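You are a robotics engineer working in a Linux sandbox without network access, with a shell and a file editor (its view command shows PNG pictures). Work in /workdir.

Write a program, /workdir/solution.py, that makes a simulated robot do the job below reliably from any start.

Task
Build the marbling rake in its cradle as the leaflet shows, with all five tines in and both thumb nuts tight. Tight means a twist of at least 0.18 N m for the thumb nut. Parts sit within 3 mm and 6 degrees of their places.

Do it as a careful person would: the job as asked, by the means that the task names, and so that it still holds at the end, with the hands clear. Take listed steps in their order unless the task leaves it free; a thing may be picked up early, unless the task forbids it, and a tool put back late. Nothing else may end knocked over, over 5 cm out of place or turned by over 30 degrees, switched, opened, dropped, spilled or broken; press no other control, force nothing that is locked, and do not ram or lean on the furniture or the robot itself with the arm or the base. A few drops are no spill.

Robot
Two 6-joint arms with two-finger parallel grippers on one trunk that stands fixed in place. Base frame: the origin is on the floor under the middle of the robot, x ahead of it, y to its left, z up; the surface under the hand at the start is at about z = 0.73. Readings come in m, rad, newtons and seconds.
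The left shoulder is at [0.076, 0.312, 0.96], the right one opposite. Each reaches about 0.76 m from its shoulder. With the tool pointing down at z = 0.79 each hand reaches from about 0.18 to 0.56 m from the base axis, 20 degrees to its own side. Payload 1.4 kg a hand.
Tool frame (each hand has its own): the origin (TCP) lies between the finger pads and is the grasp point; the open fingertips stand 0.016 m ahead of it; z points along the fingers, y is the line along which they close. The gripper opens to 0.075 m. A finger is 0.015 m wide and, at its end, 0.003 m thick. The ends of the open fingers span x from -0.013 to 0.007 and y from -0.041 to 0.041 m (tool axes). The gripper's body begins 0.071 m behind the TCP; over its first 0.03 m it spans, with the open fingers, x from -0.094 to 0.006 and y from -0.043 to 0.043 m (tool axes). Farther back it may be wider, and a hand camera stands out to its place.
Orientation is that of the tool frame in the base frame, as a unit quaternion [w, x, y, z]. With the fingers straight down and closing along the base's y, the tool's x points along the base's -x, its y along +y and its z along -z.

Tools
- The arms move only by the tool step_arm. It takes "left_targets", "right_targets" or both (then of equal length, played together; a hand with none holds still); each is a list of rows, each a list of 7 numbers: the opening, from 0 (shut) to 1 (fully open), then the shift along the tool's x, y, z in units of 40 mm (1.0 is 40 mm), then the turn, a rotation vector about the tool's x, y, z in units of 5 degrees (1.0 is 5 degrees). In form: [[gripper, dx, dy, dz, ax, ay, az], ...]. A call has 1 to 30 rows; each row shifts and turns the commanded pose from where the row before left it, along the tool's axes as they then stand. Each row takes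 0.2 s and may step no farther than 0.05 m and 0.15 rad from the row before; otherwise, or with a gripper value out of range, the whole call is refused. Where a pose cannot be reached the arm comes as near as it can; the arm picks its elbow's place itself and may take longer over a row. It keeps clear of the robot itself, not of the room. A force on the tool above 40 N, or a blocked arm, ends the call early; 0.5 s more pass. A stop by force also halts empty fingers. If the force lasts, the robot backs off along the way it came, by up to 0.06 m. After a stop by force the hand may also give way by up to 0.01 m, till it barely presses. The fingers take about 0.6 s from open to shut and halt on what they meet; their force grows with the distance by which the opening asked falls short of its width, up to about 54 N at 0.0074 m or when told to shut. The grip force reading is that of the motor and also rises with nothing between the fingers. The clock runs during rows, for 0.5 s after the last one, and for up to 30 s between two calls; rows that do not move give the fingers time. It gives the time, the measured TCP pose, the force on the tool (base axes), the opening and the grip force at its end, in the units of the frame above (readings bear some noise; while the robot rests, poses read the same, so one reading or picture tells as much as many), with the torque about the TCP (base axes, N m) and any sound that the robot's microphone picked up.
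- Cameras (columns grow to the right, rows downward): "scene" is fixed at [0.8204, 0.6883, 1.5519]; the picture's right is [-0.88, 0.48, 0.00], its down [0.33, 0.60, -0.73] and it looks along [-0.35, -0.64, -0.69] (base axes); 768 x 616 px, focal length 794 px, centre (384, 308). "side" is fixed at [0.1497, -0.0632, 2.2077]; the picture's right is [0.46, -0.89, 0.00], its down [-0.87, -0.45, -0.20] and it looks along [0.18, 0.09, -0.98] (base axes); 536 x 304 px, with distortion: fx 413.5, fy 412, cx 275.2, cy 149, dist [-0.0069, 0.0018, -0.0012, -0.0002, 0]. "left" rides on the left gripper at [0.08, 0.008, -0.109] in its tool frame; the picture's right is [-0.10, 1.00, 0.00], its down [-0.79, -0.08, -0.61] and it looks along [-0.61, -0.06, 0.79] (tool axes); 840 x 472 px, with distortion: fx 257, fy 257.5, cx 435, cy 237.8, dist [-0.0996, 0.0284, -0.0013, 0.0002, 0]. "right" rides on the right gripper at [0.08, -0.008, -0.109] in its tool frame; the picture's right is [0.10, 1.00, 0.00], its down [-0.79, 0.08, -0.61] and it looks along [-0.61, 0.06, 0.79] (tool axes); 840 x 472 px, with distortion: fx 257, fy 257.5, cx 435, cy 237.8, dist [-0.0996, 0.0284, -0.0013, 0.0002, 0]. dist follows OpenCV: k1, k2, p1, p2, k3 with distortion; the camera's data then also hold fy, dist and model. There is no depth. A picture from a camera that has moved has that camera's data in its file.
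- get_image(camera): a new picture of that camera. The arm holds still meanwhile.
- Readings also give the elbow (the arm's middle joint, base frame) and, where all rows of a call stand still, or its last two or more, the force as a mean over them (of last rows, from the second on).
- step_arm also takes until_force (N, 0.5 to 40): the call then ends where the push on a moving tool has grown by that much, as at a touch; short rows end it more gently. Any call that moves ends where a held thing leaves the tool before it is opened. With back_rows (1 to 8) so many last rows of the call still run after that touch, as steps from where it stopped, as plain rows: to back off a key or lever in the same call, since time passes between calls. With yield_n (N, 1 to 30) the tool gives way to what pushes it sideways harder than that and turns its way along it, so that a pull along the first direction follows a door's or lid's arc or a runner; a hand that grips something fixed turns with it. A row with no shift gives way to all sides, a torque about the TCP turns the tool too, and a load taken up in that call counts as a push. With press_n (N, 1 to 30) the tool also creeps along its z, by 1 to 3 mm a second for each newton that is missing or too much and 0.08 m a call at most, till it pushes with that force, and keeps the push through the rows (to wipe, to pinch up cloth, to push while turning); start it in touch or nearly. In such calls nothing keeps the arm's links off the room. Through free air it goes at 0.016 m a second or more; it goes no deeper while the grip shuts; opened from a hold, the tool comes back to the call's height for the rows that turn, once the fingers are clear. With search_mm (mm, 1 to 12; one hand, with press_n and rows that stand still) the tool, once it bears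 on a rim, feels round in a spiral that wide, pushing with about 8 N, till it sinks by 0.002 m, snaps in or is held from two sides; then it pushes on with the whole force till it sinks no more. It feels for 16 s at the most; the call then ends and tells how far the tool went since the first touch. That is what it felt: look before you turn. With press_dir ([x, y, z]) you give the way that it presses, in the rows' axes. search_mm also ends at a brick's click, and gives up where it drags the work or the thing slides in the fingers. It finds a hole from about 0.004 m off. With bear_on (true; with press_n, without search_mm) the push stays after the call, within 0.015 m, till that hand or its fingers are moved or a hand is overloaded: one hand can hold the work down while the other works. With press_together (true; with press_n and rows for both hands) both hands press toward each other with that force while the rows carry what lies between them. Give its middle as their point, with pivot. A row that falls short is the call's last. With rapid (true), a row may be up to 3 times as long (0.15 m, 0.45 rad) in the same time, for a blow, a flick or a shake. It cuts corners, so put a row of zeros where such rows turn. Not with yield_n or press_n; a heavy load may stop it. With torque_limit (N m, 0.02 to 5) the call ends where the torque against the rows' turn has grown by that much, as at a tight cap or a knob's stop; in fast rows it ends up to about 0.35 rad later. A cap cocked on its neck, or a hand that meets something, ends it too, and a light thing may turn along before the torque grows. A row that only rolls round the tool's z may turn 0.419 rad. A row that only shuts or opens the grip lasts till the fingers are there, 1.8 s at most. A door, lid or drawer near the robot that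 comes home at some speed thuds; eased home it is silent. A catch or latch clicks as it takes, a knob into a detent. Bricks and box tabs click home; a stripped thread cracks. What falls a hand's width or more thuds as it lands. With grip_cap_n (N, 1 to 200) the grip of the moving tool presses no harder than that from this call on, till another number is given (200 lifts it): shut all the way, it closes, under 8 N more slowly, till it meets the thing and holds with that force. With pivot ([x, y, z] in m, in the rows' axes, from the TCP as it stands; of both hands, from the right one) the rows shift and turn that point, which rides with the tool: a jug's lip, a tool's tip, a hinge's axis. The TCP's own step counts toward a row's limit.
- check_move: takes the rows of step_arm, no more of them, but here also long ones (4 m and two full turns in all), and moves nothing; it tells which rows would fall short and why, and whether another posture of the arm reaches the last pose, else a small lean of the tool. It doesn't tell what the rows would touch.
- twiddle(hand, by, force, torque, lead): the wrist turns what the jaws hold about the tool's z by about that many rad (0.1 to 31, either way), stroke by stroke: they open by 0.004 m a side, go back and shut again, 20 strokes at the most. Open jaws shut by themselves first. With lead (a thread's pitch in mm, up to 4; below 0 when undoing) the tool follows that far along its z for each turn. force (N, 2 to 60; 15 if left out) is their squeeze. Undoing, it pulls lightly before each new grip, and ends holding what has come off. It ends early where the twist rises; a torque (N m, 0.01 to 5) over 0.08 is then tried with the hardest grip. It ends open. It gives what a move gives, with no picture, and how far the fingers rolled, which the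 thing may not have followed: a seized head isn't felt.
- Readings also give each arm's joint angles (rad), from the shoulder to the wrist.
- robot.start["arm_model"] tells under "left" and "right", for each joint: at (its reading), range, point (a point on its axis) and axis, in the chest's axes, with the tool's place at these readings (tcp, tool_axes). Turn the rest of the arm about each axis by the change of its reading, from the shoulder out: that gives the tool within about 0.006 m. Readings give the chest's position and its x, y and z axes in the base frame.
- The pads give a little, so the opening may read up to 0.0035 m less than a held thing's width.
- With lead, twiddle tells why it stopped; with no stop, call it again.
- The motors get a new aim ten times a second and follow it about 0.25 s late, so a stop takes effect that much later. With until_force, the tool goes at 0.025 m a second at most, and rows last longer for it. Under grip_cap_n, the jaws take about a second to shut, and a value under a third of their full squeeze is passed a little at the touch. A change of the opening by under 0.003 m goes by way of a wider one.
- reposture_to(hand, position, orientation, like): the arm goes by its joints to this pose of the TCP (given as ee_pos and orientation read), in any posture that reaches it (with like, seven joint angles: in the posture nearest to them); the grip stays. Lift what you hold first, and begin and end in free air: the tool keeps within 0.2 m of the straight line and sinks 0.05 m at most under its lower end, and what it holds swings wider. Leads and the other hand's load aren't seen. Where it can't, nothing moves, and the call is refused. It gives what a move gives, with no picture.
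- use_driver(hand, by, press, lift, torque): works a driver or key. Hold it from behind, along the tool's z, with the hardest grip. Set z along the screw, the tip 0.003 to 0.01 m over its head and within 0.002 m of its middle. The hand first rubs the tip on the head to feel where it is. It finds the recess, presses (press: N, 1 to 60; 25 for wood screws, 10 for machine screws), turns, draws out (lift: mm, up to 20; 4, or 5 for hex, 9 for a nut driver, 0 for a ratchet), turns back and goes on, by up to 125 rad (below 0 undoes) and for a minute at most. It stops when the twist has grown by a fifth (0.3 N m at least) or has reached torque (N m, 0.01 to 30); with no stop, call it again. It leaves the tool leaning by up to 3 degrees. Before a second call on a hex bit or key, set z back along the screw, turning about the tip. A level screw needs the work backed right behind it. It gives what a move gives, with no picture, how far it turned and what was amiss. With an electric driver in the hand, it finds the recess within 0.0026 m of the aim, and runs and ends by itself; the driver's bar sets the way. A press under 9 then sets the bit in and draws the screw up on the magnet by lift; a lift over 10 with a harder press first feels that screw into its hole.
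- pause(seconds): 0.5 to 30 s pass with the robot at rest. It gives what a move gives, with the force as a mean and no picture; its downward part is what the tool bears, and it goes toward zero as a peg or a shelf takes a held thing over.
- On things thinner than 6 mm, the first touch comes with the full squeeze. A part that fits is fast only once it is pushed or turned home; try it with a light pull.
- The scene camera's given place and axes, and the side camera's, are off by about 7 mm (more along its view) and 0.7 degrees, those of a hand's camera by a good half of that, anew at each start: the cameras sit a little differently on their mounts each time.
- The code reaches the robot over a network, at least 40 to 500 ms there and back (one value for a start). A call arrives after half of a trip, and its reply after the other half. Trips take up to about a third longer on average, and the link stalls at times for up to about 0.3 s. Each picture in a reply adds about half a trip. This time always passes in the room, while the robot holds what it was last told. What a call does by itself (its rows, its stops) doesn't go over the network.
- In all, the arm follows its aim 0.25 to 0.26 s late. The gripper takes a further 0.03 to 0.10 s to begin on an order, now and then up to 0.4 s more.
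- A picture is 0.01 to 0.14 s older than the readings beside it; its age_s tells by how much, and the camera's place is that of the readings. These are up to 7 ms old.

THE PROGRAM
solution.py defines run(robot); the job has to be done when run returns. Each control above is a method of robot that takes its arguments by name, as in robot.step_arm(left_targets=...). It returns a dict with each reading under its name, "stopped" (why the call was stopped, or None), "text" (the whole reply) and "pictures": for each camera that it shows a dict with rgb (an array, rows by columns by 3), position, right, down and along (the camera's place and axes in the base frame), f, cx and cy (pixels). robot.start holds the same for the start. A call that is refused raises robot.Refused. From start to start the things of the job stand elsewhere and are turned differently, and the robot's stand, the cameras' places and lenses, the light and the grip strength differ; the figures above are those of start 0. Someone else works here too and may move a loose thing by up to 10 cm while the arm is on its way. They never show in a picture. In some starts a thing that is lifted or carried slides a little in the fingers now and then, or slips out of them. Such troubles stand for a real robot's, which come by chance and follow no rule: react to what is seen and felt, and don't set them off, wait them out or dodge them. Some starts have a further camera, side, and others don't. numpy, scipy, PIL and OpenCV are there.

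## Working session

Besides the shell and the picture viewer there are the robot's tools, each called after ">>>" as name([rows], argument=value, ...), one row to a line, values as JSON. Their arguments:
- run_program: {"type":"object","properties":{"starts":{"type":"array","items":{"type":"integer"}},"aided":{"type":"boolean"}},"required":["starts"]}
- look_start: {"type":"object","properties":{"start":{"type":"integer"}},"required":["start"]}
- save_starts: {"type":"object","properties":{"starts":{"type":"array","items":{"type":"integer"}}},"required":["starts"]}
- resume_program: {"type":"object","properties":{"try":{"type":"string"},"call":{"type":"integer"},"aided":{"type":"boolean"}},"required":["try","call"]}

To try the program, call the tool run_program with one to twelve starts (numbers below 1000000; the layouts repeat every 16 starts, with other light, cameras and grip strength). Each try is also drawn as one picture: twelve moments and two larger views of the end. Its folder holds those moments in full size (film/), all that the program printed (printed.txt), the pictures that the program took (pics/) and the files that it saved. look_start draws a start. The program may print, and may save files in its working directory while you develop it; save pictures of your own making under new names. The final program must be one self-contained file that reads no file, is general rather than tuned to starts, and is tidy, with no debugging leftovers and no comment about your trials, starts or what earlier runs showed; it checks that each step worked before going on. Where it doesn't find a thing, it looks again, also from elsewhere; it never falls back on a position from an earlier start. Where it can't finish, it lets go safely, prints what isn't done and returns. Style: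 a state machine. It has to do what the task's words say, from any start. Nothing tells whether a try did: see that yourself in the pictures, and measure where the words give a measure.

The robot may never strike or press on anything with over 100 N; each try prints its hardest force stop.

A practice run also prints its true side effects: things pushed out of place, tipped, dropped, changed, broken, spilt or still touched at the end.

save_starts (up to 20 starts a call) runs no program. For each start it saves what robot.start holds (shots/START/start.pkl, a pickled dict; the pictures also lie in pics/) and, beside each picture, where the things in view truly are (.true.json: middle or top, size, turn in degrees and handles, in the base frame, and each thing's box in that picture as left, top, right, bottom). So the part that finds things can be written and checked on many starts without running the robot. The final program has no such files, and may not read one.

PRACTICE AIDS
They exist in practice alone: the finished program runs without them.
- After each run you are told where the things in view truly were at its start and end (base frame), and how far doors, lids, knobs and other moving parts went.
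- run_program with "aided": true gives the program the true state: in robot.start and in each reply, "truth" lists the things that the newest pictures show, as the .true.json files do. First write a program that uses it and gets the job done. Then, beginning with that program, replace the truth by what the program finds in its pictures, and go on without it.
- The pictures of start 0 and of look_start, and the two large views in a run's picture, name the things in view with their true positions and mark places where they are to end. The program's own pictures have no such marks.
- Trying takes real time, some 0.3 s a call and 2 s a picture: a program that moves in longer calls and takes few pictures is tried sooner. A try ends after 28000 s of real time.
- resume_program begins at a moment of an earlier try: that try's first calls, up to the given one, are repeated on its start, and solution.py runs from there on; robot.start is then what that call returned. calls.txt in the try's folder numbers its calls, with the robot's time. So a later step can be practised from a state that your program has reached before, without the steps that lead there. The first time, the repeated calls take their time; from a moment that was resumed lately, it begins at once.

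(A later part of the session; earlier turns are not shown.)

```bash
cd /workdir && cat src/f_work.py
```

```text
# ---------------------------------------------------------------- taking, laying down and fitting

SEATS = {"round": [(y, RAKE_Z) for y in SEAT_YS["round"]], "flat": [(y, RAKE_Z) for y in SEAT_YS["flat"]],
         "handle": [(0.0, BAR_Z)], "nut": [(y, STUD_Z - 3.2 * MM) for y in STUD_YS]}
# The points of a part that meet the rake first, how far it then still has to go, and how well it must be aimed.
LEADS = {"round": ([(0, 0, -TINE_LENGTH)], TINE_LENGTH, limits(0.8 * MM, 1.8 * MM, 0.025)),
         "flat": ([(0, 0, -TINE_LENGTH)], TINE_LENGTH, limits(0.8 * MM, 1.8 * MM, 0.025)),
         "handle": ([(0, y, 0) for y in STUD_YS], STUD_Z - BAR_Z, limits(0.6 * MM, 1.5 * MM, (0.01, 0.025, 0.005))),
         "nut": ([(0, 0, 0)], 3.2 * MM, limits(0.6 * MM, 1.5 * MM, 0.025))}


def seats_for(kind):
    return [flat_pose(0, y, z) for y, z in SEATS[kind]]


def seat_of(place, part):
    """The number of the seat in which a part is, or None; a nut is in its seat anywhere on the thread."""
    if part.pose is None:
        return None
    pose = inverse(place.rake) @ part.pose
    for number, seat in enumerate(seats_for(part.kind)):
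        x, y, z = pose[:3, 3] - seat[:3, 3]
        square = part.kind in ("round", "nut") or abs(wrapped(yaw_of(pose), np.pi)) < 0.1
        low, high = (-0.012, 1.5 * MM) if part.kind == "nut" else (-2.5 * MM, 2.5 * MM)
        if np.hypot(x, y) < 2.5 * MM and low < z < high and tilt_of(pose) < 0.1 and square:
            return number
    return None


def take(place, arm, part, tool, width):
    """Closes the fingers on a part, checks the grip and lifts it."""
    grip, opening = inverse(part.pose) @ tool, min(width + SPARE_OPENING, FULL_OPENING)
    way = way_in(tool, opening, place.obstacles())[1]

    def goal(far=0.0):
        return shifted(part.pose @ grip, far * way)

    arm.set_grip(opening)
    place.travel(arm, goal(0.036))
    view = place.look(arm)
    for other in place.lying_parts():
        if other is part or other.kind not in SEAT_YS and np.linalg.norm(other.pose[:3, 3] - tool[:3, 3]) < 0.16:
            place.confirm(other, view)
    arm.settle(goal(0.036), FINGERTIP, limits(2.5 * MM, 6 * MM, 0.04))
    arm.glide(goal(0.012), 0.012)
    place.align(arm, lambda: goal(0.012), FINGERTIP, limits(1.6 * MM, 3 * MM, 0.03), 2, part)
    arm.glide(goal(1 * MM), 0.008)
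    place.align(arm, goal, FINGERTIP, limits(1.2 * MM, 1.2 * MM, 0.025), 2, part)
    note('at grip', miss=twist_between(goal(), arm.tool, FINGERTIP))
    arm.set_grip(0)
    note('shut', opening=np.array(arm.opening), width=np.array(width))
    if not arm.holds(width):
        arm.set_grip(opening)
        raise part.lost("did not come between the fingers")
    place.measure(part, place.look(arm), spread_in(tool, (1.5 * MM, 3 * MM, 1.5 * MM), 0.03))
    arm.held, part.in_hand, part.width = part, inverse(arm.tool) @ part.pose, arm.opening + 1.4 * MM
    place.withdraw(arm, GRIPS[part.kind].rise)
    measure_grip(place, arm)


def measure_grip(place, arm):
    """Measures how a part has come to lie in the hand: as it was taken, or turned square by the pads."""
    part, view = arm.held, place.look(arm)
    if part.support < 0.75:
        tool, pinch = arm.tool, carry(arm.tool, PAD)
        closing = part.pose[:3, :3].T @ tool[:3, 1]
        face = closing * (1, 1, 0) if part.kind in ("round", "nut") else np.round(closing) * (1, 1, 0)
        square = spun(np.cross(part.pose[:3, :3] @ face / max(np.linalg.norm(face), 0.1), tool[:3, 1]), pinch) @ part.pose
        fits = [Fit(part.shape, start, [view], spread_in(tool, (2 * MM, 2 * MM, 2 * MM), 0.09), pinch, place.obstacles()[:1] + place.things())
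                .solve(0.8, 3, (4, 3, 3, 2, 2, 1.5)) for start in (part.pose, square)]
        fit = max(fits, key=lambda fit: fit.support)
        note('grip', was=part.support, now=[round(f.support, 2) for f in fits], change=twist_between(part.pose, fit.pose))
        if fit.support > part.support + 0.1:
            part.pose, part.in_hand, part.support = fit.pose, inverse(tool) @ fit.pose, fit.support


def lay_down(place, arm, rest):
    """Sets the held part on the table, to be taken anew."""
    part = arm.held

    def goal(height):
        return shifted(rest, height * UP) @ inverse(part.in_hand)

    place.travel(arm, goal(0.03))
    place.look(arm)
    arm.glide(goal(7 * MM), 0.01)
    place.align(arm, lambda: goal(6 * MM), part.in_hand[:3, 3], limits(5 * MM, 3 * MM, 0.03), 2)
    arm.glide(goal(-4 * MM), 0.004, free=False)
    place.look(arm)
    note('laid', at=twist_between(rest, part.pose))
    place.let_go(arm, SPARE_OPENING)
    part.pose = lying(part.shape, rest[:3, :3], carry(part.pose, (part.shape.low + part.shape.high) / 2)[:2])
    part.stays_reachable, part.failed_grips = True, []
    place.confirm(part, place.look(arm))


def set_aside(place, arm):
    """Puts what the hand holds on a free spot of the table, however it lies in the fingers."""
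    part, obstacles, choices = arm.held, place.obstacles(), []
    corners = carry(part.in_hand, np.vstack(part.shape.pieces))
    for spot, yaw, lean in itertools.product(place.spots, range(-90, 91, 30), range(-15, 61, 15)):
        axes = tool_axes(yaw * DEG, lean * DEG)
        lowest = (corners @ axes[2]).min()
        height = TABLE_Z - min(lowest, (FINGER_CORNERS @ axes[2]).min() - 3 * MM)
        tool = pose_of((*spot, height), axes)
        if reach_worth(arm, tool, pose_of(0.05 * UP)) > 0.5:
            room = clearance(arm.bodies_at(shifted(tool, 0.025 * UP)), obstacles)
            choices.append((room - (height + lowest - TABLE_Z) - 0.003 * abs(yaw * DEG), tool))
    if not choices:
        raise Setback(f"there is no place to put the {part.name} down")
    tool = max(choices, key=lambda choice: choice[0])[1]
    place.travel(arm, shifted(tool, 0.05 * UP))
    with contextlib.suppress(Interrupted):
        arm.play(arm.aims_along(arm.line(tool, 0.005)), until_force=15)
    part.forget()
    place.let_go(arm, 2 * SPARE_OPENING)


def bring_to_seat(place, arm, seat):
    """Feels the held part into its seat: aims it, lets it down, and tries again if it has landed beside it."""
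    part = arm.held
    leads, entry, tolerance = LEADS[part.kind]
    ahead = turn(UP * heading_of(seat @ inverse(part.in_hand))) @ (1, 0, 0)

    def goal(height):
        return place.rake @ shifted(seat, (entry + height) * UP - short * MM * ahead) @ inverse(part.in_hand)

    def heights():
        return (carry(part.pose, leads) - carry(place.rake @ seat, leads))[:, 2] - entry

    def let_down(height, step):
        arm.glide(goal(height), step, carry(part.in_hand, np.mean(leads, axis=0)), free=False)
        place.look(arm)
        note('down', to=np.array(height), off=(carry(part.pose, leads) - carry(place.rake @ seat, leads) - entry * UP).ravel())
        return heights()

    shorts = (0.6, 1.4, 0.0, 2.2, 0.6, -1.0, 1.4, 0.0) if part.kind in SEAT_YS else (0, 0, 0.6, 0, 1.2, -0.6, 0.6, 0)
    short = shorts[0]
    place.travel(arm, goal(0.016))
    place.look(arm)
    for short in shorts:
        if not reach_worth(arm, goal(-entry)) or not room_worth(goal(-entry), part.width + 4 * MM, place.obstacles()):
            raise Setback(f"the {part.name} has slid too far in the fingers")
        point = carry(part.in_hand, np.mean(leads, axis=0))
        arm.glide(goal(4.5 * MM), 0.006, point)
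        place.align(arm, lambda: goal(3.3 * MM), point, tolerance, 3 if part.kind in SEAT_YS else 4)
        if let_down(-7 * MM, 0.003).min() < -1.6 * MM:
            if part.kind == "nut":
                return
            if let_down(-0.015, 0.004).max() < -6 * MM:
                let_down(-entry - 2.5 * MM, 0.007)
                return
        arm.glide(shifted(arm.tool, (0.009 - heights().min()) * UP), 0.006, free=False)
        place.look(arm)
    raise Setback(f"the {part.name} does not go into its place")


# ---------------------------------------------------------------- turning the nuts

PITCH = 1.25 * MM
NUT_OPENING = 0.038
# Torque readings include the joints' friction of up to about 0.15 N m, so they must be well above the 0.18 N m asked for.
TIGHT_READINGS, HOLDING_READING = (0.6, 0.8), 0.33


def arc(arm, start, axis, angle, drop=0.0, step=0.13):
    """Joint angles that turn the tool from a pose about an upright axis, a little lower by drop."""
    path, near = [], arm.joints
    for share in np.linspace(0, 1, int(abs(angle) / step) + 2)[1:]:
        near = arm.joints_for(displaced(start, np.r_[0, 0, -drop, UP * angle * share], axis), near)
        if near is None:
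            raise Setback(f"the {arm.side} arm cannot follow the nut round")
        path.append(near)
    return path


def gap_under(nut):
    return nut.pose[2, 3] - nut.floor


class Spanner:
    """Turns a nut on its stud with a leaning hand, which swings about the stud stroke by stroke."""

    def __init__(self, place, nut):
        self.place, self.nut, self.stud = place, nut, STUD_YS[int(nut.pose[1, 3] < 0)]
        headings, plans = np.arange(130, -131, -10) * DEG, []
        obstacles = place.obstacles(nut)
        for lean in np.arange(20, 51, 5) * DEG:
            tools = np.array([grip_pose(np.array([0, self.stud, BAR_Z + 0.020]), heading, lean) for heading in headings])
            room = np.array([room_worth(tool, NUT_OPENING, obstacles) > 0.6 for tool in tools])
            for arm in place.arms:
                good = room & (reach_worth(arm, tools, pose_of(0.035 * UP)) > 0.6)
                for first in range(len(headings)):
                    count = np.argmin(np.r_[good[first:first + 14], False])
                    middle = headings[first] - 5 * DEG * (count - 1)
                    plans.append((count - abs(lean - 30 * DEG) * 8 - abs(middle) * 0.5, count, arm, lean, headings[first]))
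        _, count, self.arm, self.lean, self.first = max(plans, key=lambda plan: plan[0])
        self.sweep = (count - 3) * 10 * DEG
        self.across = np.clip(0, self.first - self.sweep, self.first)
        note('spanner', side=self.arm.side, lean=round(self.lean / DEG), heading=round(self.first / DEG), sweep=round(self.sweep / DEG))
        if count < 7:
            raise Setback("no hand has room to turn a thumb nut")

    def pose(self, heading, rise=0.0):
        return grip_pose(carry(self.nut.pose, (0, 0, 0.0115 + rise)), heading, self.lean)

    def swing(self, heading):
        """Swings the open hand round the nut."""
        angle, axis = wrapped(heading - heading_of(self.arm.tool)), self.nut.pose[:3, 3]
        self.arm.follow(arc(self.arm, spun(-angle * UP, axis) @ self.pose(heading), axis, angle))

    def gauge(self):
        """Measures the nut's height against the rake head, in a picture taken across it."""
        place, nut = self.place, self.nut
        view, reckoned = place.look(self.arm), nut.pose[2, 3]
        nut.pose = place.rake @ flat_pose(0, self.stud, reckoned)
        fit = place.fit(nut, view, spread((0.05 * MM, 0.05 * MM, MM), 0.002)).refine(3)
        note('gauge', support=round(fit.support, 2), count=fit.count, reckoned=round(gap_under(nut) * 1000, 2), change=round(fit.twist[2] * 1000, 2), rake=twist_between(np.eye(4), place.rake, (0, self.stud, RAKE_Z)))
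        if fit.support > 0.55:
            nut.pose = shifted(nut.pose, fit.twist[2] * (0.6 if abs(fit.twist[2]) < 0.3 * MM else 1) * UP)
        else:
            place.confirm(nut, view, spread((0.5 * MM, 0.5 * MM, 2 * MM), 0.003))
        if seat_of(place, nut) is None:
            raise nut.lost("is not on its stud")

    def come(self):
        self.arm.set_grip(NUT_OPENING)
        self.place.travel(self.arm, self.pose(self.across, 0.025))
        self.gauge()
        self.arm.settle(self.pose(self.across, 0.025), FINGERTIP, limits(1.8 * MM, 4 * MM, 0.03), 2)
        self.arm.glide(self.pose(self.across), 0.008)
        self.gauge()

    def stroke(self, angle):
        """Grips the nut, turns it by up to the angle (below zero: down) and opens again."""
        arm, nut, axis = self.arm, self.nut, self.nut.pose[:3, 3]
        heading = self.first - max(angle, 0)
        self.swing(heading)
        arm.settle(self.pose(heading), FINGERTIP, limits(1.5 * MM, 1.5 * MM, 0.03), 2)
        arm.set_grip(0)
        if not arm.holds(2 * NUT_RADIUS):
            raise nut.lost("did not come between the fingers")
        start, options = arm.tool, {"torque_limit": 0.25} if angle < 0 else {}
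        path = arc(arm, start, axis, angle, 2 * MM if angle < 0 else 0.5 * MM, 0.07 if gap_under(nut) < MM else 0.13)
        try:
            arm.play(arm.aims_along(path), **options)
        except Interrupted:
            if "torque" not in arm.reply["stopped"]:
                raise
            self.tighten()
        nut.pose = shifted(nut.pose, PITCH * twist_between(start, arm.tool)[5] / (2 * np.pi) * UP)
        note('stroke', turned=round(twist_between(start, arm.tool)[5] / DEG), gap=round(gap_under(nut) * 1000, 2), T=arm.reply[arm.side + '_torque'][2], truth=[(t[0][2], t[1], t[2]) for t in truth_of(self.place.robot, 'thumb nut')])
        arm.set_grip(NUT_OPENING)

    def twists(self, step, span):
        """Turns the gripped nut step by step through the span, and gives the twist against each step."""
        arm, start = self.arm, self.arm.tool
        for angle in np.sign(step) * np.arange(abs(step), span, abs(step)):
            arm.play(arm.aims_along(arc(arm, start, self.nut.pose[:3, 3], angle, MM)[-1:] * 2))
            print('%.0f:%.2f' % (twist_between(start, arm.tool)[5] / DEG, arm.reply[arm.side + '_torque'][2]), end=' ')  # note
            yield -np.sign(step) * arm.reply[arm.side + "_torque"][2]

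    def cinch(self, reading):
        """Turns on till the twist has risen to the reading; False if the hand comes to the end of its swing first."""
        span = wrapped(heading_of(self.arm.tool) - self.first + self.sweep + 15 * DEG)
        return any(twist > reading for twist in self.twists(-3 * DEG, span))

    def tighten(self):
        """Tightens the nut, tries whether it resists being undone, and tightens it again; a nut that only jams does not."""
        for reading in TIGHT_READINGS:
            if not self.cinch(reading):
                return
            resisted = itertools.accumulate(twist > HOLDING_READING for twist in self.twists(1.5 * DEG, 10 * DEG))
            if any(count >= 2 for count in resisted):
                self.nut.tight = self.cinch(TIGHT_READINGS[0])
                return
        self.nut.jammed = self.cinch(TIGHT_READINGS[0])

    def turn_to(self, gap):
        """Turns the nut up or down till this gap is left under it, or till it is tight or jams."""
        nut = self.nut
        self.come()
        way = np.sign(gap - gap_under(nut))
        for count in range(int(14 * 2 * np.pi / self.sweep)):
            angle = min(self.sweep, way * (gap - gap_under(nut)) / PITCH * 2 * np.pi)
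            if angle < 0.15 or nut.tight or nut.jammed:
                break
            self.stroke(way * angle)
            if count % 4 == 3 or count % 2 and 0.6 * MM < gap_under(nut) < 2 * MM:
                self.swing(self.across)
                self.gauge()
        else:
            raise Setback("a thumb nut turns without end")
        self.place.withdraw(self.arm, 0.025)
```

```bash
cd /workdir && cat src/g_job.py
```

```text
# ---------------------------------------------------------------- the state machine

class State(enum.Enum):
    FIND_JIG = enum.auto()
    CALIBRATE = enum.auto()
    SEEK = enum.auto()
    CHOOSE = enum.auto()
    TAKE = enum.auto()
    CARRY = enum.auto()
    LAY_DOWN = enum.auto()
    FIT = enum.auto()
    SCREW = enum.auto()
    SLACKEN = enum.auto()
    INSPECT = enum.auto()
    RECOVER = enum.auto()
    FINISH = enum.auto()


class Job:
    """Each state is a method that does one step, checks it and names the next state."""

    ORDER = ("round", "flat", "handle", "nut")
    MOST_SETBACKS, MOST_STEPS = 20, 250
    WAITING_GAP, NUT_LEAD = 0.4 * MM, 0.12 * MM

    def __init__(self, robot):
        self.robot, self.place = robot, None
        self.views, self.setbacks, self.retries = [], 0, 0
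        self.part = self.arm = self.route = self.grip = self.target = None
        self.to_table = False

    def run(self, state=State.FIND_JIG):
        for _ in range(self.MOST_STEPS):
            note('STATE', state=state.name, part=self.part and self.part.name)
            try:
                state = getattr(self, state.name.lower())()
            except (Setback, self.robot.Refused) as setback:
                print(f"Setback: {setback}")
                self.setbacks += 1
                state = State.FINISH if self.setbacks >= self.MOST_SETBACKS else State.RECOVER
            if state is State.FINISH:
                break
        self.finish()

    def parts_of(self, kind):
        return [part for part in self.place.parts if part.kind == kind]

    def find_jig(self):
        """Finds the jig with the cameras in the room or, failing that, with those on the hands."""
        pictures = self.robot.start["pictures"]
        for names, slack in ((("scene", "side"), 0.015), (("scene", "side"), 0.03), (("left", "right"), 0.06)):
            views = {name: View(pictures[name] if slack < 0.02 else self.robot.get_image(camera=name)["pictures"][name])
                     for name in names if name in pictures}
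            jigs = {name: jig for name, view in views.items() if (jig := find_jig(view, slack)) is not None}
            if jigs:
                x, y, yaw = np.mean([np.r_[carry(jig, (0, 0, 0.77))[:2], yaw_of(jig)] for jig in jigs.values()], axis=0)
                cameras = {name: inverse(jig) @ views[name].pose for name, jig in jigs.items() if name in ("scene", "side")}
                self.place = Workplace(self.robot, flat_pose(x, y, 0, yaw), cameras)
                return State.CALIBRATE
        raise Setback("the cradle is nowhere to be seen")

    def calibrate(self):
        self.views = self.views or self.place.fixed_views()
        for arm in self.place.arms:
            if not arm.calibrated:
                self.views += self.place.calibrate(arm)
        return State.SEEK

    def seek(self):
        """Finds every part whose place is not known."""
        missing = [part for part in self.place.parts if part.pose is None]
        if missing and not self.views:
            for arm in self.place.arms:
                self.place.park(arm)
            self.views = self.place.fixed_views()
        views, self.views = self.views, []
        for part in missing:
            self.place.find(part, views)
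        return State.CHOOSE

    def open_steps(self):
        """(part, seat) for the parts of the leaflet's first step that is not done; a step that is built over counts as done."""
        taken = {kind: [seat_of(self.place, part) for part in self.parts_of(kind)] for kind in self.ORDER}
        for number, kind in enumerate(self.ORDER):
            covered = any(seat is not None for later in self.ORDER[max(number + 1, 2):] for seat in taken[later])
            if None in taken[kind] and not covered:
                parts = [part for part, seat in zip(self.parts_of(kind), taken[kind]) if seat is None]
                seats = [seat for number, seat in enumerate(seats_for(kind)) if number not in taken[kind]]
                return list(zip(sorted(parts, key=lambda part: -part.pose[1, 3]), seats))
        return []

    def nut_to_move(self):
        """The route and grip for a nut that is better moved now than once the rake is built up, or None."""
        place = self.place
        built = [(SHAPES[kind], seat) for kind in self.ORDER[:3] for seat in seats_for(kind)]
        for nut in self.parts_of("nut"):
            if not nut.stays_reachable and seat_of(place, nut) is None:
                route = Route(place, nut, seats_for("nut")[int(nut.pose[1, 3] < 0)])
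                later = route.take(place.obstacles(*place.parts) + built)[0]
                nut.stays_reachable = later > 0.3
                if not nut.stays_reachable and (grip := route.take(place.obstacles(nut)))[0] > 1.3 * later:
                    note('move early', later=later, now=grip[0])
                    return route, grip
        return None

    def choose(self):
        """Picks the next part and the grip for it, in the leaflet's order."""
        steps = self.open_steps()
        if not steps:
            return State.SCREW
        choice = steps[0][0].kind != "nut" and self.nut_to_move()
        self.to_table = bool(choice)
        for part, seat in steps:
            if not choice or not self.to_table and choice[1][0] < 0.5:
                route = Route(self.place, part, seat)
                grip = route.take(self.place.obstacles(part))
                if not choice or grip[0] > choice[1][0]:
                    choice = route, grip
        self.route, (worth, self.arm, *self.grip) = choice
        self.part = self.route.part
        if not worth:
            raise self.part.lost("lies where no hand can take it")
        note('plan', part=self.part.name, worth=round(worth, 2), arm=self.arm.side, g=self.grip[0], heading=round(heading_of(self.grip[1]) / DEG), lean=round(np.arccos(-self.grip[1][2, 2]) / DEG), side=round(np.arcsin(self.grip[1][2, 1]) / DEG), fitting=self.route.grips.fitting[self.grip[0]])
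        return State.TAKE

    def take(self):
        number, tool = self.grip
        self.retries = 0
        self.to_table |= not self.route.grips.fitting[number]
        self.part.failed_grips.append(tool)
        take(self.place, self.arm, self.part, tool, self.route.grips.widths[number])
        return State.CARRY

    def carry(self):
        """Decides from how the part lies in the hand whether it can go to its seat or has to be taken anew."""
        grip, width = inverse(self.part.in_hand), self.part.width
        worth, self.target = (0.0, None) if self.to_table else self.route.to_seat(self.arm, grip, width)
        rest_worth, rest = self.route.to_rest(self.arm, grip, width)
        note('carry', seat=round(worth, 2), rest=round(rest_worth, 2))
        if worth > 0.6 * rest_worth:
            return State.FIT
        if not rest_worth:
            raise Setback(f"the {self.part.name} can be neither fitted nor laid down as it is held")
        self.target = rest
        return State.LAY_DOWN

    def lay_down(self):
        lay_down(self.place, self.arm, self.target)
        return State.CHOOSE

    def fit(self):
        place, arm, part = self.place, self.arm, self.part
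        bring_to_seat(place, arm, self.target)
        if part.kind == "nut":
            arm.follow(arc(arm, arm.tool, part.pose[:3, 3], -60 * DEG, 4 * MM), free=False)
        place.let_go(arm, 6.5 * MM if part.kind in SEAT_YS else 0.011)
        part.pose = place.rake @ self.target
        view = place.look(arm)
        place.confirm(part, view, spread((0.4 * MM, 0.4 * MM, 1.5 * MM), (0.015, 0.015, 0.004) if part.kind == "handle" else 0.004))
        note('fitted', off=twist_between(place.rake @ self.target, part.pose), support=part.support, count=part.count)
        if seat_of(place, part) is None:
            raise part.lost("has not gone home")
        return State.CHOOSE

    def screw(self):
        """Lets the nuts down by turns: one that ran far ahead would lever the bar up and jam the other."""
        self.part, other = sorted(self.parts_of("nut"), key=lambda nut: (nut.tight or nut.jammed, -gap_under(nut)))
        if self.part.tight or self.part.jammed:
            return State.INSPECT if self.part.tight and other.tight else State.SLACKEN
        if other.tight or other.jammed:
            gap = -np.inf
        elif gap_under(other) > 2 * self.WAITING_GAP:
            gap = self.WAITING_GAP
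        else:
            gap = min(gap_under(other), self.WAITING_GAP) - self.NUT_LEAD
        Spanner(self.place, self.part).turn_to(gap)
        return State.SCREW

    def slacken(self):
        """Backs both nuts off the bar, so that the one that jammed can go first."""
        for nut in sorted(self.parts_of("nut"), key=lambda nut: nut.jammed):
            depth, gap = (0.22 * MM, 0.55 * MM) if nut.tight else (0.1 * MM, 0.9 * MM)
            nut.floor, nut.tight, nut.jammed = min(nut.pose[2, 3] + depth, nut.floor + 0.5 * MM), False, False
            Spanner(self.place, nut).turn_to(gap_under(nut) + depth + gap)
        raise Setback("a thumb nut jammed without getting tight")

    def inspect(self):
        """Looks at the finished rake from two places, and checks every part in it."""
        place, views = self.place, []
        points = box((-0.018,), np.linspace(-0.09, 0.09, 7), (RAKE_Z + 0.007, BAR_Z + 0.02))
        for _ in range(2):
            view = place.look_at(points, views)
            if view and view.placed:
                views.append(view)
                for part in place.parts[::-1]:
                    place.confirm(part, view, spread(0.7 * MM, 0.005))
        for nut in self.parts_of("nut"):
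            if nut.pose[2, 3] > BAR_Z + BAR_THICKNESS + 2 * MM:
                nut.tight, nut.jammed = False, True
        return State.CHOOSE if self.faults() else State.FINISH

    def recover(self):
        """Frees the hands; a part that is still held is tried again or put aside, and one that is gone is sought."""
        place = self.place
        if place is None:
            return State.FIND_JIG
        for arm in place.arms:
            part = arm.held
            if part:
                arm.set_grip(0)
                if arm.opening < MM:
                    part.forget()
                elif seat_of(place, part) is None:
                    place.withdraw(arm)
                    place.look(arm)
                    self.retries += 1
                    if arm.holds(part.width) and self.retries < 3:
                        return State.CARRY
                    set_aside(place, arm)
                    continue
            if not arm.parked:
                place.let_go(arm, 0.008 if arm.grip == 0 else 0)
        return State.SEEK if all(arm.calibrated for arm in place.arms) else State.CALIBRATE

    def faults(self):
        """What is not done."""
        if self.place is None:
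            return ["nothing is built"]
        return ([f"a {part.name} is not in its place" for part in self.place.parts if seat_of(self.place, part) is None]
                + ["a thumb nut is not tight" for nut in self.parts_of("nut") if not nut.tight])

    def finish(self):
        """Lets go safely, takes the hands away and tells what is not done."""
        for arm in self.place.arms if self.place else ():
            try:
                if arm.held and seat_of(self.place, arm.held) is None:
                    self.place.withdraw(arm)
                    set_aside(self.place, arm)
                elif arm.grip == 0:
                    self.place.let_go(arm, 0.008)
                self.place.park(arm)
            except (Setback, self.robot.Refused) as setback:
                print(f"The {arm.side} hand is not clear: {setback}")
        print("Not done: " + "; ".join(self.faults()) if self.faults() else "The rake is built and both thumb nuts are tight.")


def run(robot):
    Job(robot).run()
```

>>> run_program(starts=[4,9,23,26,0,8], aided=true)

```text
start 4: the program ran to its end; ended at 7006 s after 4344 calls; force stops 0; side effects: none; picture: runs/022_start4/film.png
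truly, at the start (base frame, m): round tine middle [0.47, 0.27, 0.775], turned -90.0 degrees; round tine middle [0.47, 0.215, 0.775], turned -90.0 degrees; round tine middle [0.47, -0.17, 0.775], turned -90.0 degrees; flat tine middle [0.53, 0.245, 0.775], turned -90.0 degrees; flat tine middle [0.47, -0.115, 0.775], turned -90.0 degrees; handle bar middle [0.597, -0.215, 0.765], turned -84.0 degrees; thumb nut middle [0.468, 0.35, 0.738], turned -46.0 degrees; thumb nut middle [0.445, 0.173, 0.749], turned 41.0 degrees; orange poured coaster middle [0.525, -0.49, 0.734], turned -93.0 degrees; purple poured coaster middle [0.515, 0.595, 0.734], turned -86.0 degrees
truly, at the end (base frame, m): round tine middle [0.506, 0.102, 0.777], turned 165.0 degrees; round tine middle [0.506, 0.051, 0.777], turned -168.0 degrees; round tine middle [0.506, -0.001, 0.777], turned -124.0 degrees; flat tine middle [0.506, 0.077, 0.777], turned -90.0 degrees; flat tine middle [0.506, 0.025, 0.777], turned -91.0 degrees; handle bar middle [0.506, 0.051, 0.833], turned -90.0 degrees; thumb nut middle [0.506, 0.129, 0.828], turned 94.0 degrees; thumb nut middle [0.506, -0.027, 0.828], turned -158.0 degrees; orange poured coaster middle [0.525, -0.49, 0.734], turned -93.0 degrees; purple poured coaster middle [0.515, 0.595, 0.734], turned -86.0 degrees
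thumb nut jammed without getting tight
Setback: a thumb nut jammed without getting tight
Setback: a thumb nut jammed without getting tight
Setback: a thumb nut jammed without getting tight
Setback: a thumb nut jammed without getting tight
Setback: a thumb nut jammed without getting tight
Setback: a thumb nut jammed without getting tight
Setback: a thumb nut jammed without getting tight
Setback: a thumb nut jammed without getting tight
Not done: a thumb nut is not tight; a thumb nut is not tight
  calls 4344 time 9947

start 9: the program ran to its end; ended at 4363 s after 2649 calls; force stops 1, the hardest at 40 N; side effects: rk head tipped; picture: runs/022_start9/film.png
truly, at the start (base frame, m): round tine middle [0.52, 0.22, 0.775], turned -90.0 degrees; round tine middle [0.52, 0.165, 0.775], turned -90.0 degrees; round tine middle [0.52, -0.22, 0.775], turned -90.0 degrees; flat tine middle [0.58, 0.195, 0.775], turned -90.0 degrees; flat tine middle [0.52, -0.165, 0.775], turned -90.0 degrees; handle bar middle [0.663, -0.057, 0.765], turned -107.0 degrees; thumb nut middle [0.441, 0.051, 0.738], turned 68.0 degrees; thumb nut middle [0.474, -0.055, 0.749], turned -130.0 degrees; rake head middle [0.555, 0.0, 0.804], turned -90.0 degrees; purple poured coaster middle [0.565, 0.545, 0.734], turned -86.0 degrees; rake parts board middle [0.59, 0.0, 0.761], turned -90.0 degrees
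truly, at the end (base frame, m): round tine middle [0.274, -0.189, 0.746], turned -33.0 degrees; round tine middle [0.316, -0.219, 0.746], turned 149.0 degrees; round tine middle [0.359, -0.249, 0.746], turned 146.0 degrees; flat tine middle [0.295, -0.204, 0.746], turned -35.0 degrees; flat tine middle [0.338, -0.234, 0.746], turned -35.0 degrees; handle bar middle [0.349, -0.174, 0.743], turned 145.0 degrees; thumb nut middle [0.282, -0.132, 0.744], turned -38.0 degrees; thumb nut middle [0.409, -0.222, 0.744], turned 142.0 degrees; rake head middle [0.332, -0.196, 0.746], turned -35.0 degrees; purple poured coaster middle [0.565, 0.545, 0.734], turned -86.0 degrees
tback: a thumb nut is nowhere to be seen
Setback: a thumb nut is nowhere to be seen
Setback: a thumb nut is nowhere to be seen
Setback: a thumb nut is nowhere to be seen
Setback: the right arm was stopped: stopped in row 8 (right hand): the force on the tool passed its limit at 40 N (the readings are from after the stoSetback: a thumb nut is nowhere to be seen
Setback: a thumb nut is nowhere to be seen
Not done: a thumb nut is not in its place; a thumb nut is not tight; a thumb nut is not tight
  calls 2649 time 6044

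start 23: the program ran to its end; ended at 5147 s after 3732 calls; force stops 0; side effects: none; picture: runs/022_start23/film.png
truly, at the start (base frame, m): round tine middle [0.47, 0.12, 0.775], turned -90.0 degrees; round tine middle [0.47, 0.065, 0.775], turned -90.0 degrees; round tine middle [0.47, -0.32, 0.775], turned -90.0 degrees; flat tine middle [0.53, 0.095, 0.775], turned -90.0 degrees; flat tine middle [0.47, -0.265, 0.775], turned -90.0 degrees; handle bar middle [0.626, -0.085, 0.765], turned -56.0 degrees; thumb nut middle [0.606, 0.168, 0.749], turned -171.0 degrees; thumb nut middle [0.402, -0.023, 0.742], turned 98.0 degrees; rake head middle [0.505, -0.1, 0.804], turned -90.0 degrees; purple poured coaster middle [0.515, 0.445, 0.734], turned -86.0 degrees; rake parts board middle [0.54, -0.1, 0.761], turned -90.0 degrees
truly, at the end (base frame, m): round tine middle [0.507, -0.046, 0.777], turned -111.0 degrees; round tine middle [0.506, -0.099, 0.777], turned -147.0 degrees; round tine middle [0.506, -0.15, 0.777], turned -164.0 degrees; flat tine middle [0.507, -0.073, 0.777], turned -90.0 degrees; flat tine middle [0.506, -0.124, 0.777], turned -90.0 degrees; handle bar middle [0.507, -0.099, 0.833], turned 90.0 degrees; thumb nut middle [0.507, -0.02, 0.828], turned 125.0 degrees; thumb nut middle [0.506, -0.176, 0.828], turned 58.0 degrees; purple poured coaster middle [0.515, 0.445, 0.734], turned -86.0 degrees; orange poured coaster middle [0.525, -0.64, 0.734], turned -93.0 degrees; rake head middle [0.507, -0.098, 0.804], turned -90.0 degrees
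: stopped in row 16 (right hand): the held thing left the tool; the commanded pose is now the measured one
Setback: the right arm was stopped: stopped in row 16 (right hand): the held thing left the tool; the commanded pose is now the measured one
Setback: the right arm was stopped: stopped in row 17 (right hand): the held thing left the tool; the commanded pose is now the measured one
Setback: a thumb nut jammed without getting tight
Not done: a thumb nut is not tight; a thumb nut is not tight
  calls 3732 time 7802

start 26: the program ran to its end; ended at 5521 s after 3395 calls; force stops 0; side effects: none; picture: runs/022_start26/film.png
truly, at the start (base frame, m): round tine middle [0.47, 0.12, 0.775], turned -90.0 degrees; round tine middle [0.47, 0.065, 0.775], turned -90.0 degrees; round tine middle [0.47, -0.32, 0.775], turned -90.0 degrees; flat tine middle [0.53, 0.095, 0.775], turned -90.0 degrees; flat tine middle [0.47, -0.265, 0.775], turned -90.0 degrees; handle bar middle [0.372, -0.018, 0.761], turned -49.0 degrees; thumb nut middle [0.588, 0.16, 0.749], turned -110.0 degrees; thumb nut middle [0.615, -0.246, 0.749], turned 60.0 degrees; rake head middle [0.505, -0.1, 0.804], turned -90.0 degrees; purple poured coaster middle [0.515, 0.445, 0.734], turned -86.0 degrees; rake parts board middle [0.54, -0.1, 0.761], turned -90.0 degrees
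truly, at the end (base frame, m): round tine middle [0.506, -0.046, 0.777], turned 125.0 degrees; round tine middle [0.506, -0.098, 0.777], turned -33.0 degrees; round tine middle [0.506, -0.15, 0.777], turned -101.0 degrees; flat tine middle [0.506, -0.073, 0.777], turned -90.0 degrees; flat tine middle [0.506, -0.125, 0.777], turned -90.0 degrees; handle bar middle [0.507, -0.098, 0.833], turned -90.0 degrees; thumb nut middle [0.506, -0.02, 0.828], turned 121.0 degrees; thumb nut middle [0.506, -0.176, 0.828], turned -88.0 degrees; purple poured coaster middle [0.515, 0.445, 0.734], turned -86.0 degrees; rake head middle [0.506, -0.098, 0.804], turned -90.0 degrees; orange poured coaster middle [0.525, -0.64, 0.734], turned -93.0 degrees
ool; the commanded pose is now the measured one
Setback: the right arm was stopped: stopped in row 17 (right hand): the held thing left the tool; the commanded pose is now the measured one
Setback: a thumb nut jammed without getting tight
Setback: a thumb nut jammed without getting tight
Setback: a thumb nut jammed without getting tight
Setback: a thumb nut jammed without getting tight
Setback: a thumb nut jammed without getting tight
Not done: a thumb nut is not tight; a thumb nut is not tight
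  calls 3395 time 7847

start 0: the program ran to its end; ended at 3547 s after 1685 calls; force stops 0; side effects: rk head tipped; picture: runs/022_start0/film.png
truly, at the start (base frame, m): round tine middle [0.52, 0.22, 0.775], turned -90.0 degrees; round tine middle [0.52, 0.165, 0.775], turned -90.0 degrees; round tine middle [0.52, -0.22, 0.775], turned -90.0 degrees; flat tine middle [0.58, 0.195, 0.775], turned -90.0 degrees; flat tine middle [0.52, -0.165, 0.775], turned -90.0 degrees; handle bar middle [0.708, 0.154, 0.765], turned 96.0 degrees; thumb nut middle [0.47, 0.301, 0.738], turned 100.0 degrees; thumb nut middle [0.51, -0.082, 0.749], turned -36.0 degrees; orange poured coaster middle [0.575, -0.54, 0.734], turned -93.0 degrees; purple poured coaster middle [0.565, 0.545, 0.734], turned -86.0 degrees
truly, at the end (base frame, m): round tine middle [0.529, 0.036, 0.803], turned -126.0 degrees; round tine middle [0.506, -0.007, 0.787], turned -130.0 degrees; round tine middle [0.482, -0.05, 0.771], turned -112.0 degrees; flat tine middle [0.517, 0.014, 0.795], turned -118.0 degrees; flat tine middle [0.494, -0.029, 0.779], turned -118.0 degrees; handle bar middle [0.462, 0.023, 0.769], turned 62.0 degrees; thumb nut middle [0.502, 0.085, 0.795], turned 31.0 degrees; thumb nut middle [0.432, -0.045, 0.746], turned 126.0 degrees; orange poured coaster middle [0.575, -0.54, 0.734], turned -93.0 degrees; purple poured coaster middle [0.565, 0.545, 0.734], turned -86.0 degrees
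 seen
Setback: a thumb nut is nowhere to be seen
Setback: a thumb nut is nowhere to be seen
Setback: a thumb nut is nowhere to be seen
Setback: a thumb nut is nowhere to be seen
Setback: a thumb nut is nowhere to be seen
Setback: a thumb nut is nowhere to be seen
Setback: a thumb nut is nowhere to be seen
Setback: a thumb nut is nowhere to be seen
Not done: a handle bar is not in its place; a thumb nut is not in its place; a thumb nut is not in its place; a thumb nut is not tight; a thumb nut is  calls 1685 time 4159

start 8: the program ran to its end; ended at 3193 s after 1761 calls; force stops 9, the hardest at 40 N; side effects: none; picture: runs/022_start8/film.png
truly, at the start (base frame, m): round tine middle [0.52, 0.27, 0.775], turned -90.0 degrees; round tine middle [0.52, 0.215, 0.775], turned -90.0 degrees; round tine middle [0.52, -0.17, 0.775], turned -90.0 degrees; flat tine middle [0.58, 0.245, 0.775], turned -90.0 degrees; flat tine middle [0.52, -0.115, 0.775], turned -90.0 degrees; handle bar middle [0.448, -0.027, 0.754], turned -92.0 degrees; thumb nut middle [0.438, 0.1, 0.738], turned 118.0 degrees; thumb nut middle [0.433, -0.159, 0.738], turned -137.0 degrees; rake head middle [0.555, 0.05, 0.804], turned -90.0 degrees; rake parts board middle [0.59, 0.05, 0.761], turned -90.0 degrees
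truly, at the end (base frame, m): round tine middle [0.556, 0.102, 0.777], turned -89.0 degrees; round tine middle [0.557, 0.05, 0.777], turned -129.0 degrees; round tine middle [0.557, -0.002, 0.777], turned -125.0 degrees; flat tine middle [0.557, 0.075, 0.777], turned -90.0 degrees; flat tine middle [0.556, 0.024, 0.777], turned -90.0 degrees; handle bar middle [0.556, 0.05, 0.833], turned -90.0 degrees; thumb nut middle [0.556, 0.128, 0.827], turned 113.0 degrees; thumb nut middle [0.557, -0.028, 0.827], turned -125.0 degrees; orange poured coaster middle [0.575, -0.49, 0.734], turned -93.0 degrees; purple poured coaster middle [0.565, 0.595, 0.734], turned -86.0 degrees
e right arm was stopped: stopped in row 2 (right hand): the force on the tool passed its limit at 40 N (the readings are from after the stoSetback: the right arm was stopped: stopped in row 2 (right hand): the force on the tool passed its limit at 40 N (the readings are from after the stoSetback: the right arm was stopped: stopped in row 4 (right hand): the force on the tool passed its limit at 40 N (the readings are from after the stoNot done: a thumb nut is not tight; a thumb nut is not tight
  calls 1761 time 3935
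```

```bash
cd /workdir && cat src/d_world.py
```

```text
# ---------------------------------------------------------------- the workplace

class Part:
    """A tine, the handle bar or a nut; its pose is None while it is not known."""

    def __init__(self, kind, pose=None):
        self.kind, self.shape, self.pose = kind, SHAPES[kind], pose
        self.name = {"handle": "handle bar", "nut": "thumb nut"}.get(kind, kind + " tine")
        self.in_hand = self.width = None
        self.stays_reachable = self.tight = self.jammed = False
        self.floor = BAR_Z + BAR_THICKNESS
        self.failed_grips = []

    def forget(self):
        self.pose = None
        self.stays_reachable = self.tight = self.jammed = False

    def lost(self, why):
        self.forget()
        return Setback(f"the {self.name} {why}")


def limits(level, height, angle):
    """Tolerances for the parts of a twist."""
    return np.r_[level, level, height, np.broadcast_to(angle, 3)]


def best_of(bounds, factor):
    """The greatest product of a bound and its costly factor, which is 1 at most, and its index."""
    best = (0.0, None)
    for flat in np.argsort(-bounds, axis=None):
        index = np.unravel_index(flat, bounds.shape)
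        if bounds[index] <= 1.03 * best[0]:
            break
        best = max(best, (bounds[index] * factor(*index), index), key=lambda choice: choice[0])
    return best


def ways_off(tool):
    """Directions in which a hand may come and go: straight up, and more and more along its fingers."""
    return [way / np.linalg.norm(way) for way in (UP, UP - tool[:3, 2], 0.2 * UP - tool[:3, 2])]


class Workplace:
    """What is known of the things on the table, and how the arms get about between them."""

    CALIBRATION_POSES = (((-0.19, 0.24, 0.96), 0, 10), ((-0.13, 0.12, 0.91), -30, 20), ((-0.10, 0.28, 0.90), -50, 5),
                         ((-0.10, 0.10, 0.89), 0, 40), ((-0.20, 0.36, 0.88), 0, 0), ((-0.22, 0.20, 0.88), -20, -10),
                         ((-0.16, 0.30, 0.92), -35, 25), ((-0.24, 0.05, 0.90), 20, -5))

    def __init__(self, robot, jig_in_base, fixed_cameras):
        self.robot, self.fixed_cameras, self.base = robot, fixed_cameras, inverse(jig_in_base)
        self.parts = [Part(kind, flat_pose(x, y, POST_Z)) for kind, x, y in POSTS] + [Part("handle"), Part("nut"), Part("nut")]
        self.rake = np.eye(4)
        self.arms = [Arm(robot, side, jig_in_base) for side in ("left", "right")]
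        self.spots = carry(self.base, box((0.29, 0.35), (-0.2, -0.1, 0, 0.1, 0.2), (0,)))[:, :2]
        self.random = np.random.RandomState(0)

    def lying_parts(self, *ignored):
        return [part for part in self.parts if part.pose is not None and part.in_hand is None and part not in ignored]

    def things(self, *ignored):
        return [(part.shape, part.pose) for part in self.lying_parts(*ignored)]

    def obstacles(self, *ignored):
        return [(JIG, np.eye(4)), (TABLE_AND_LEAFLET, np.eye(4)), (TRUNK, self.base)] + self.things(*ignored)

    def other(self, arm):
        return self.arms[arm is self.arms[0]]

    # ---- looking

    def look(self, arm):
        """A hand's picture, placed against the jig; it also tells how the rake head and a held part lie."""
        view = arm.look(self.things(), self.other(arm).bodies() + self.other(arm).links())
        if arm.held:
            self.measure_held(arm, view)
        if view.placed and np.linalg.norm(view.eye - (0, 0, RAKE_Z)) < 0.25:
            hiding = self.things() + ([(arm.held.shape, arm.held.pose)] if arm.held else [])
            fit = Fit(RAKE, np.eye(4), [view], spread((MM, MM, 0.1 * MM), (0.001, 0.001, 0.005)), (0, 0, RAKE_Z), hiding)
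            if fit.refine(3).support > 0.6 and fit.count > 60:
                self.rake = fit.pose
        return view

    def fixed_views(self):
        """New pictures of the cameras that stand in the room."""
        views = []
        for name, pose in self.fixed_cameras.items():
            views.append(View(self.robot.get_image(camera=name)["pictures"][name]))
            views[-1].pose = pose
            views[-1].blockers = [(TRUNK, self.base)] + [body for arm in self.arms for body in arm.bodies() + arm.links()]
        return views

    def fit(self, part, view, prior, centre=None):
        return Fit(part.shape, part.pose, [view], prior, centre, [(JIG, np.eye(4))] + self.things(part))

    def measure(self, part, view, prior=None):
        """Corrects a lying part's pose by a picture; gives the share of its edges that are there, or None if few are in view."""
        if prior is None:
            in_hole = part.kind in SEAT_YS and tilt_of(part.pose) < 0.2
            prior = spread(0.3 * MM, 0.003) if in_hole else spread((2.5 * MM, 2.5 * MM, 0.7 * MM), (0.012, 0.012, 0.03))
        fit = self.fit(part, view, prior + view.doubt_at(part.pose[:3, 3])).solve(0.7, 2, (4, 3, 2, 1.5))
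        part.support, part.count = fit.support, fit.count
        if fit.count < 15:
            return None
        if fit.support > 0.5:
            part.pose = fit.pose
        return fit.support

    def confirm(self, part, view, prior=None):
        """Like measure, but gives the part up for lost if the picture shows that it is not there."""
        support = self.measure(part, view, prior)
        if support is not None and support < 0.4:
            raise part.lost("is not where it was")

    def measure_held(self, arm, view):
        """Checks how a part lies between the fingers, and seeks it more widely if it seems to have slid."""
        part, tool = arm.held, arm.tool
        part.pose, pinch = tool @ part.in_hand, carry(tool, (0, 0, 0.012))
        fit = self.fit(part, view, spread_in(tool, 0.4 * MM, 0.008), pinch).refine(3)
        slid = self.fit(part, view, spread_in(tool, (3 * MM, 0.6 * MM, 3 * MM), (0.015, 0.1, 0.015)), pinch)
        if fit.support < 0.7 and slid.solve(0.8, 3, (4, 3, 3, 2, 2, 1.5)).support > max(0.55, fit.support + 0.2):
            fit = slid
        part.pose, part.in_hand, part.support = fit.pose, inverse(tool) @ fit.pose, fit.support
        part.slid, part.count = fit is slid, fit.count

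    def look_at(self, points, views):
        """Takes a hand's picture from where it adds the most to what the views show of the points."""
        places = self.random.uniform((-0.32, -0.45, 0.86), (0.14, 0.45, 1.0), (8000, 3))
        spins = Rotation.from_euler("ZYX", self.random.uniform((-2, -0.8, -0.6), (2, 0.5, 0.6), places.shape))
        tools = poses_of(places, spins.as_matrix() @ tool_axes(0, 0))
        eases = np.array([arm.ease(tools) for arm in self.arms])
        tools, owners = tools[eases.max(0) > 0.6], eases.argmax(0)[eases.max(0) > 0.6]
        cameras = tools @ self.arms[0].calibration.mount

        def sighting(eyes, targets):
            sights = targets - eyes[..., None, :]
            distances = np.linalg.norm(sights, axis=-1)
            return sights / distances[..., None], np.minimum(0.2 / distances, 1) * np.minimum(-1.4 * sights[..., 2] / distances, 1)

        def in_frame(targets):
            x, y, z = np.moveaxis((targets - cameras[:, None, :3, 3]) @ cameras[:, :3, :3], 2, 0)
            return (abs(x) < 1.1 * z) * (y > -0.75 * z) * (y < np.where(abs(x) < 0.15 * z, 0.1, -0.2) * z)

        sights, gains = sighting(cameras[:, :3, 3], points)
        gains *= in_frame(points) * np.minimum(in_frame(BOARD_POINTS[::20]).sum(1) / 12 + 0.1, 1)[:, None]
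        obstacles = self.obstacles()
        for view in views:
            sight, worth = sighting(view.eye, points)
            gains *= 1 - view.shows(points, obstacles) * worth * (0.4 + 0.55 * (sights * sight).sum(2).clip(0) ** 6)

        def share_seen(k):
            if clearance(self.arms[owners[k]].bodies_at(tools[k], FULL_OPENING), obstacles, 0.03) < 0.03:
                return 0.0
            hidden = np.any([shape.hides(carry(inverse(pose), points), carry(inverse(pose), cameras[k, :3, 3]), MM)
                             for shape, pose in obstacles], axis=0)
            return gains[k, ~hidden].sum() / gains[k].sum()

        _, index = best_of(gains.sum(1), share_seen)
        if index is None:
            return None
        arm = self.arms[owners[index]]
        self.travel(arm, tools[index])
        if arm.grip < 1:
            arm.set_grip(FULL_OPENING)
        return self.look(arm)

    def find(self, part, views):
        """Finds a loose part in the views, to which it adds pictures from other places as far as needed."""
        search, spots = Search(part.kind, self.things()), []
        for view in views:
            search.add(view)
        for _ in range(16):
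            pose, score = search.roughly()
            points = box(*(np.arange(low, high, 0.04) for low, high in FIELD.T), (BOARD_Z + 0.01,))
            if score > 0.5:
                points, pictures = carry(pose, search.points[::10]) + 3 * MM * UP, search.close_pictures(pose)
                looks = sum(np.linalg.norm(spot - points.mean(0)) < 0.03 for spot in spots)
                near = sum(np.linalg.norm(view.eye - points.mean(0)) < 0.24 for view, _ in pictures)
                if pictures and (near >= 2 or looks):
                    fit = search.exactly(pose, pictures)
                    note('exact', kind=part.kind, score=round(score, 2), at=fit.pose[:3, 3], tilt=round(tilt_of(fit.pose) / DEG), support=round(fit.support, 2), count=fit.count, n=len(pictures), near=near, looks=looks)
                    if fit.support > (0.7 if looks < 2 else 0.58) and len(pictures) + looks > 1:
                        part.pose = fit.pose
                        return
                if looks >= 2:
                    search.rule_out(pose)
                    continue
                spots.append(points.mean(0))
            view = self.look_at(points, views)
            if view:
                views.append(view)
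                search.add(view)
        raise Setback(f"a {part.name} is nowhere to be seen")

    def calibrate(self, arm):
        """Takes pictures from several postures, which place the arm against the jig and its camera on the hand."""
        views = []
        for place, yaw, lean in self.CALIBRATION_POSES:
            self.travel(arm, pose_of(np.multiply(place, (1, arm.sign, 1)), tool_axes(arm.sign * yaw * DEG, lean * DEG)))
            views.append(self.look(arm))
            arm.calibrated = sum(view.placed for view in views) >= 4 and arm.mount_camera(views)
            if arm.calibrated:
                return views
        raise Setback(f"the {arm.side} hand cannot be placed against the jig")

    # ---- moving

    def travel(self, arm, tool):
        """Brings a hand to the pose, with the other one out of the way."""
        self.park(self.other(arm))
        arm.parked = False
        self.fly(arm, tool)

    def fly(self, arm, tool, room=0.012):
        """Goes to the pose through free air, raising the arm on the way as far as needed."""
        joints = arm.posture(tool)
        if joints is None:
            raise Setback(f"the {arm.side} arm cannot reach there")
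        obstacles = self.obstacles() + self.other(arm).bodies()

        def gap(here):
            return clearance(arm.bodies_at(arm.calibration.tool(here)), obstacles, room)

        ends = [(end, gap(end)) for end in (arm.joints, joints)]
        routes = []
        for lift in (0, 0.07, 0.14, 0.24, 0.36, 0.5):
            corners = [arm.joints, *(arm.raised(end, lift) for end, _ in ends if lift), joints]
            way = np.vstack([np.linspace(a, b, int(abs(b - a).max() / 0.025) + 2) for a, b in zip(corners, corners[1:])])
            routes.append((min(gap(here) - min(room, *(free - MM + 0.1 * abs(here - end).max() for end, free in ends))
                               for here in way), corners))
            if routes[-1][0] >= 0:
                break
        spare, corners = max(routes, key=lambda route: route[0])
        if spare < -room / 2:
            raise Setback(f"the {arm.side} arm finds no free way")
        arm.swing(corners[1:])

    def withdraw(self, arm, rise=0.035):
        """Draws the hand up out of a tight place, straight up unless there is more room along its fingers."""
        tool, obstacles = arm.tool, self.obstacles()
        ways = ways_off(tool)[:1 if arm.held and arm.held.kind != "nut" else 3]
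        rooms = [min(clearance(arm.bodies_at(shifted(tool, far * way)), obstacles, 3 * MM) for far in (0.012, 0.024, 0.036))
                 for way in ways]
        for share, number in itertools.product((1, 0.6), np.argsort(MM * np.arange(len(ways)) - rooms)):
            target = shifted(tool, share * rise * ways[number])
            if arm.joints_for(target) is not None:
                arm.glide(target, 0.011)
                return
        arm.swing([arm.raised(arm.joints, rise / 0.4)])

    def let_go(self, arm, spare):
        """Opens the fingers a little and draws them away from what they held."""
        arm.set_grip(arm.opening + spare)
        if arm.held:
            arm.held.in_hand = arm.held = None
        self.withdraw(arm)

    def align(self, arm, goal, point, tolerance, looks=3, watched=None):
        """Looks and corrects by turns, till a point of the tool is at its goal; the goal may shift with what is seen."""
        for _ in range(looks):
            view = self.look(arm)
            if watched:
                self.confirm(watched, view)
            if not arm.misses(goal(), point, tolerance):
                return
            arm.settle(goal(), point, tolerance)

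    def park(self, arm):
        if not arm.parked:
            self.fly(arm, self.base @ pose_of((0.29, arm.sign * 0.40, 0.99), tool_axes(0, 0.1)))
            arm.parked = True
```

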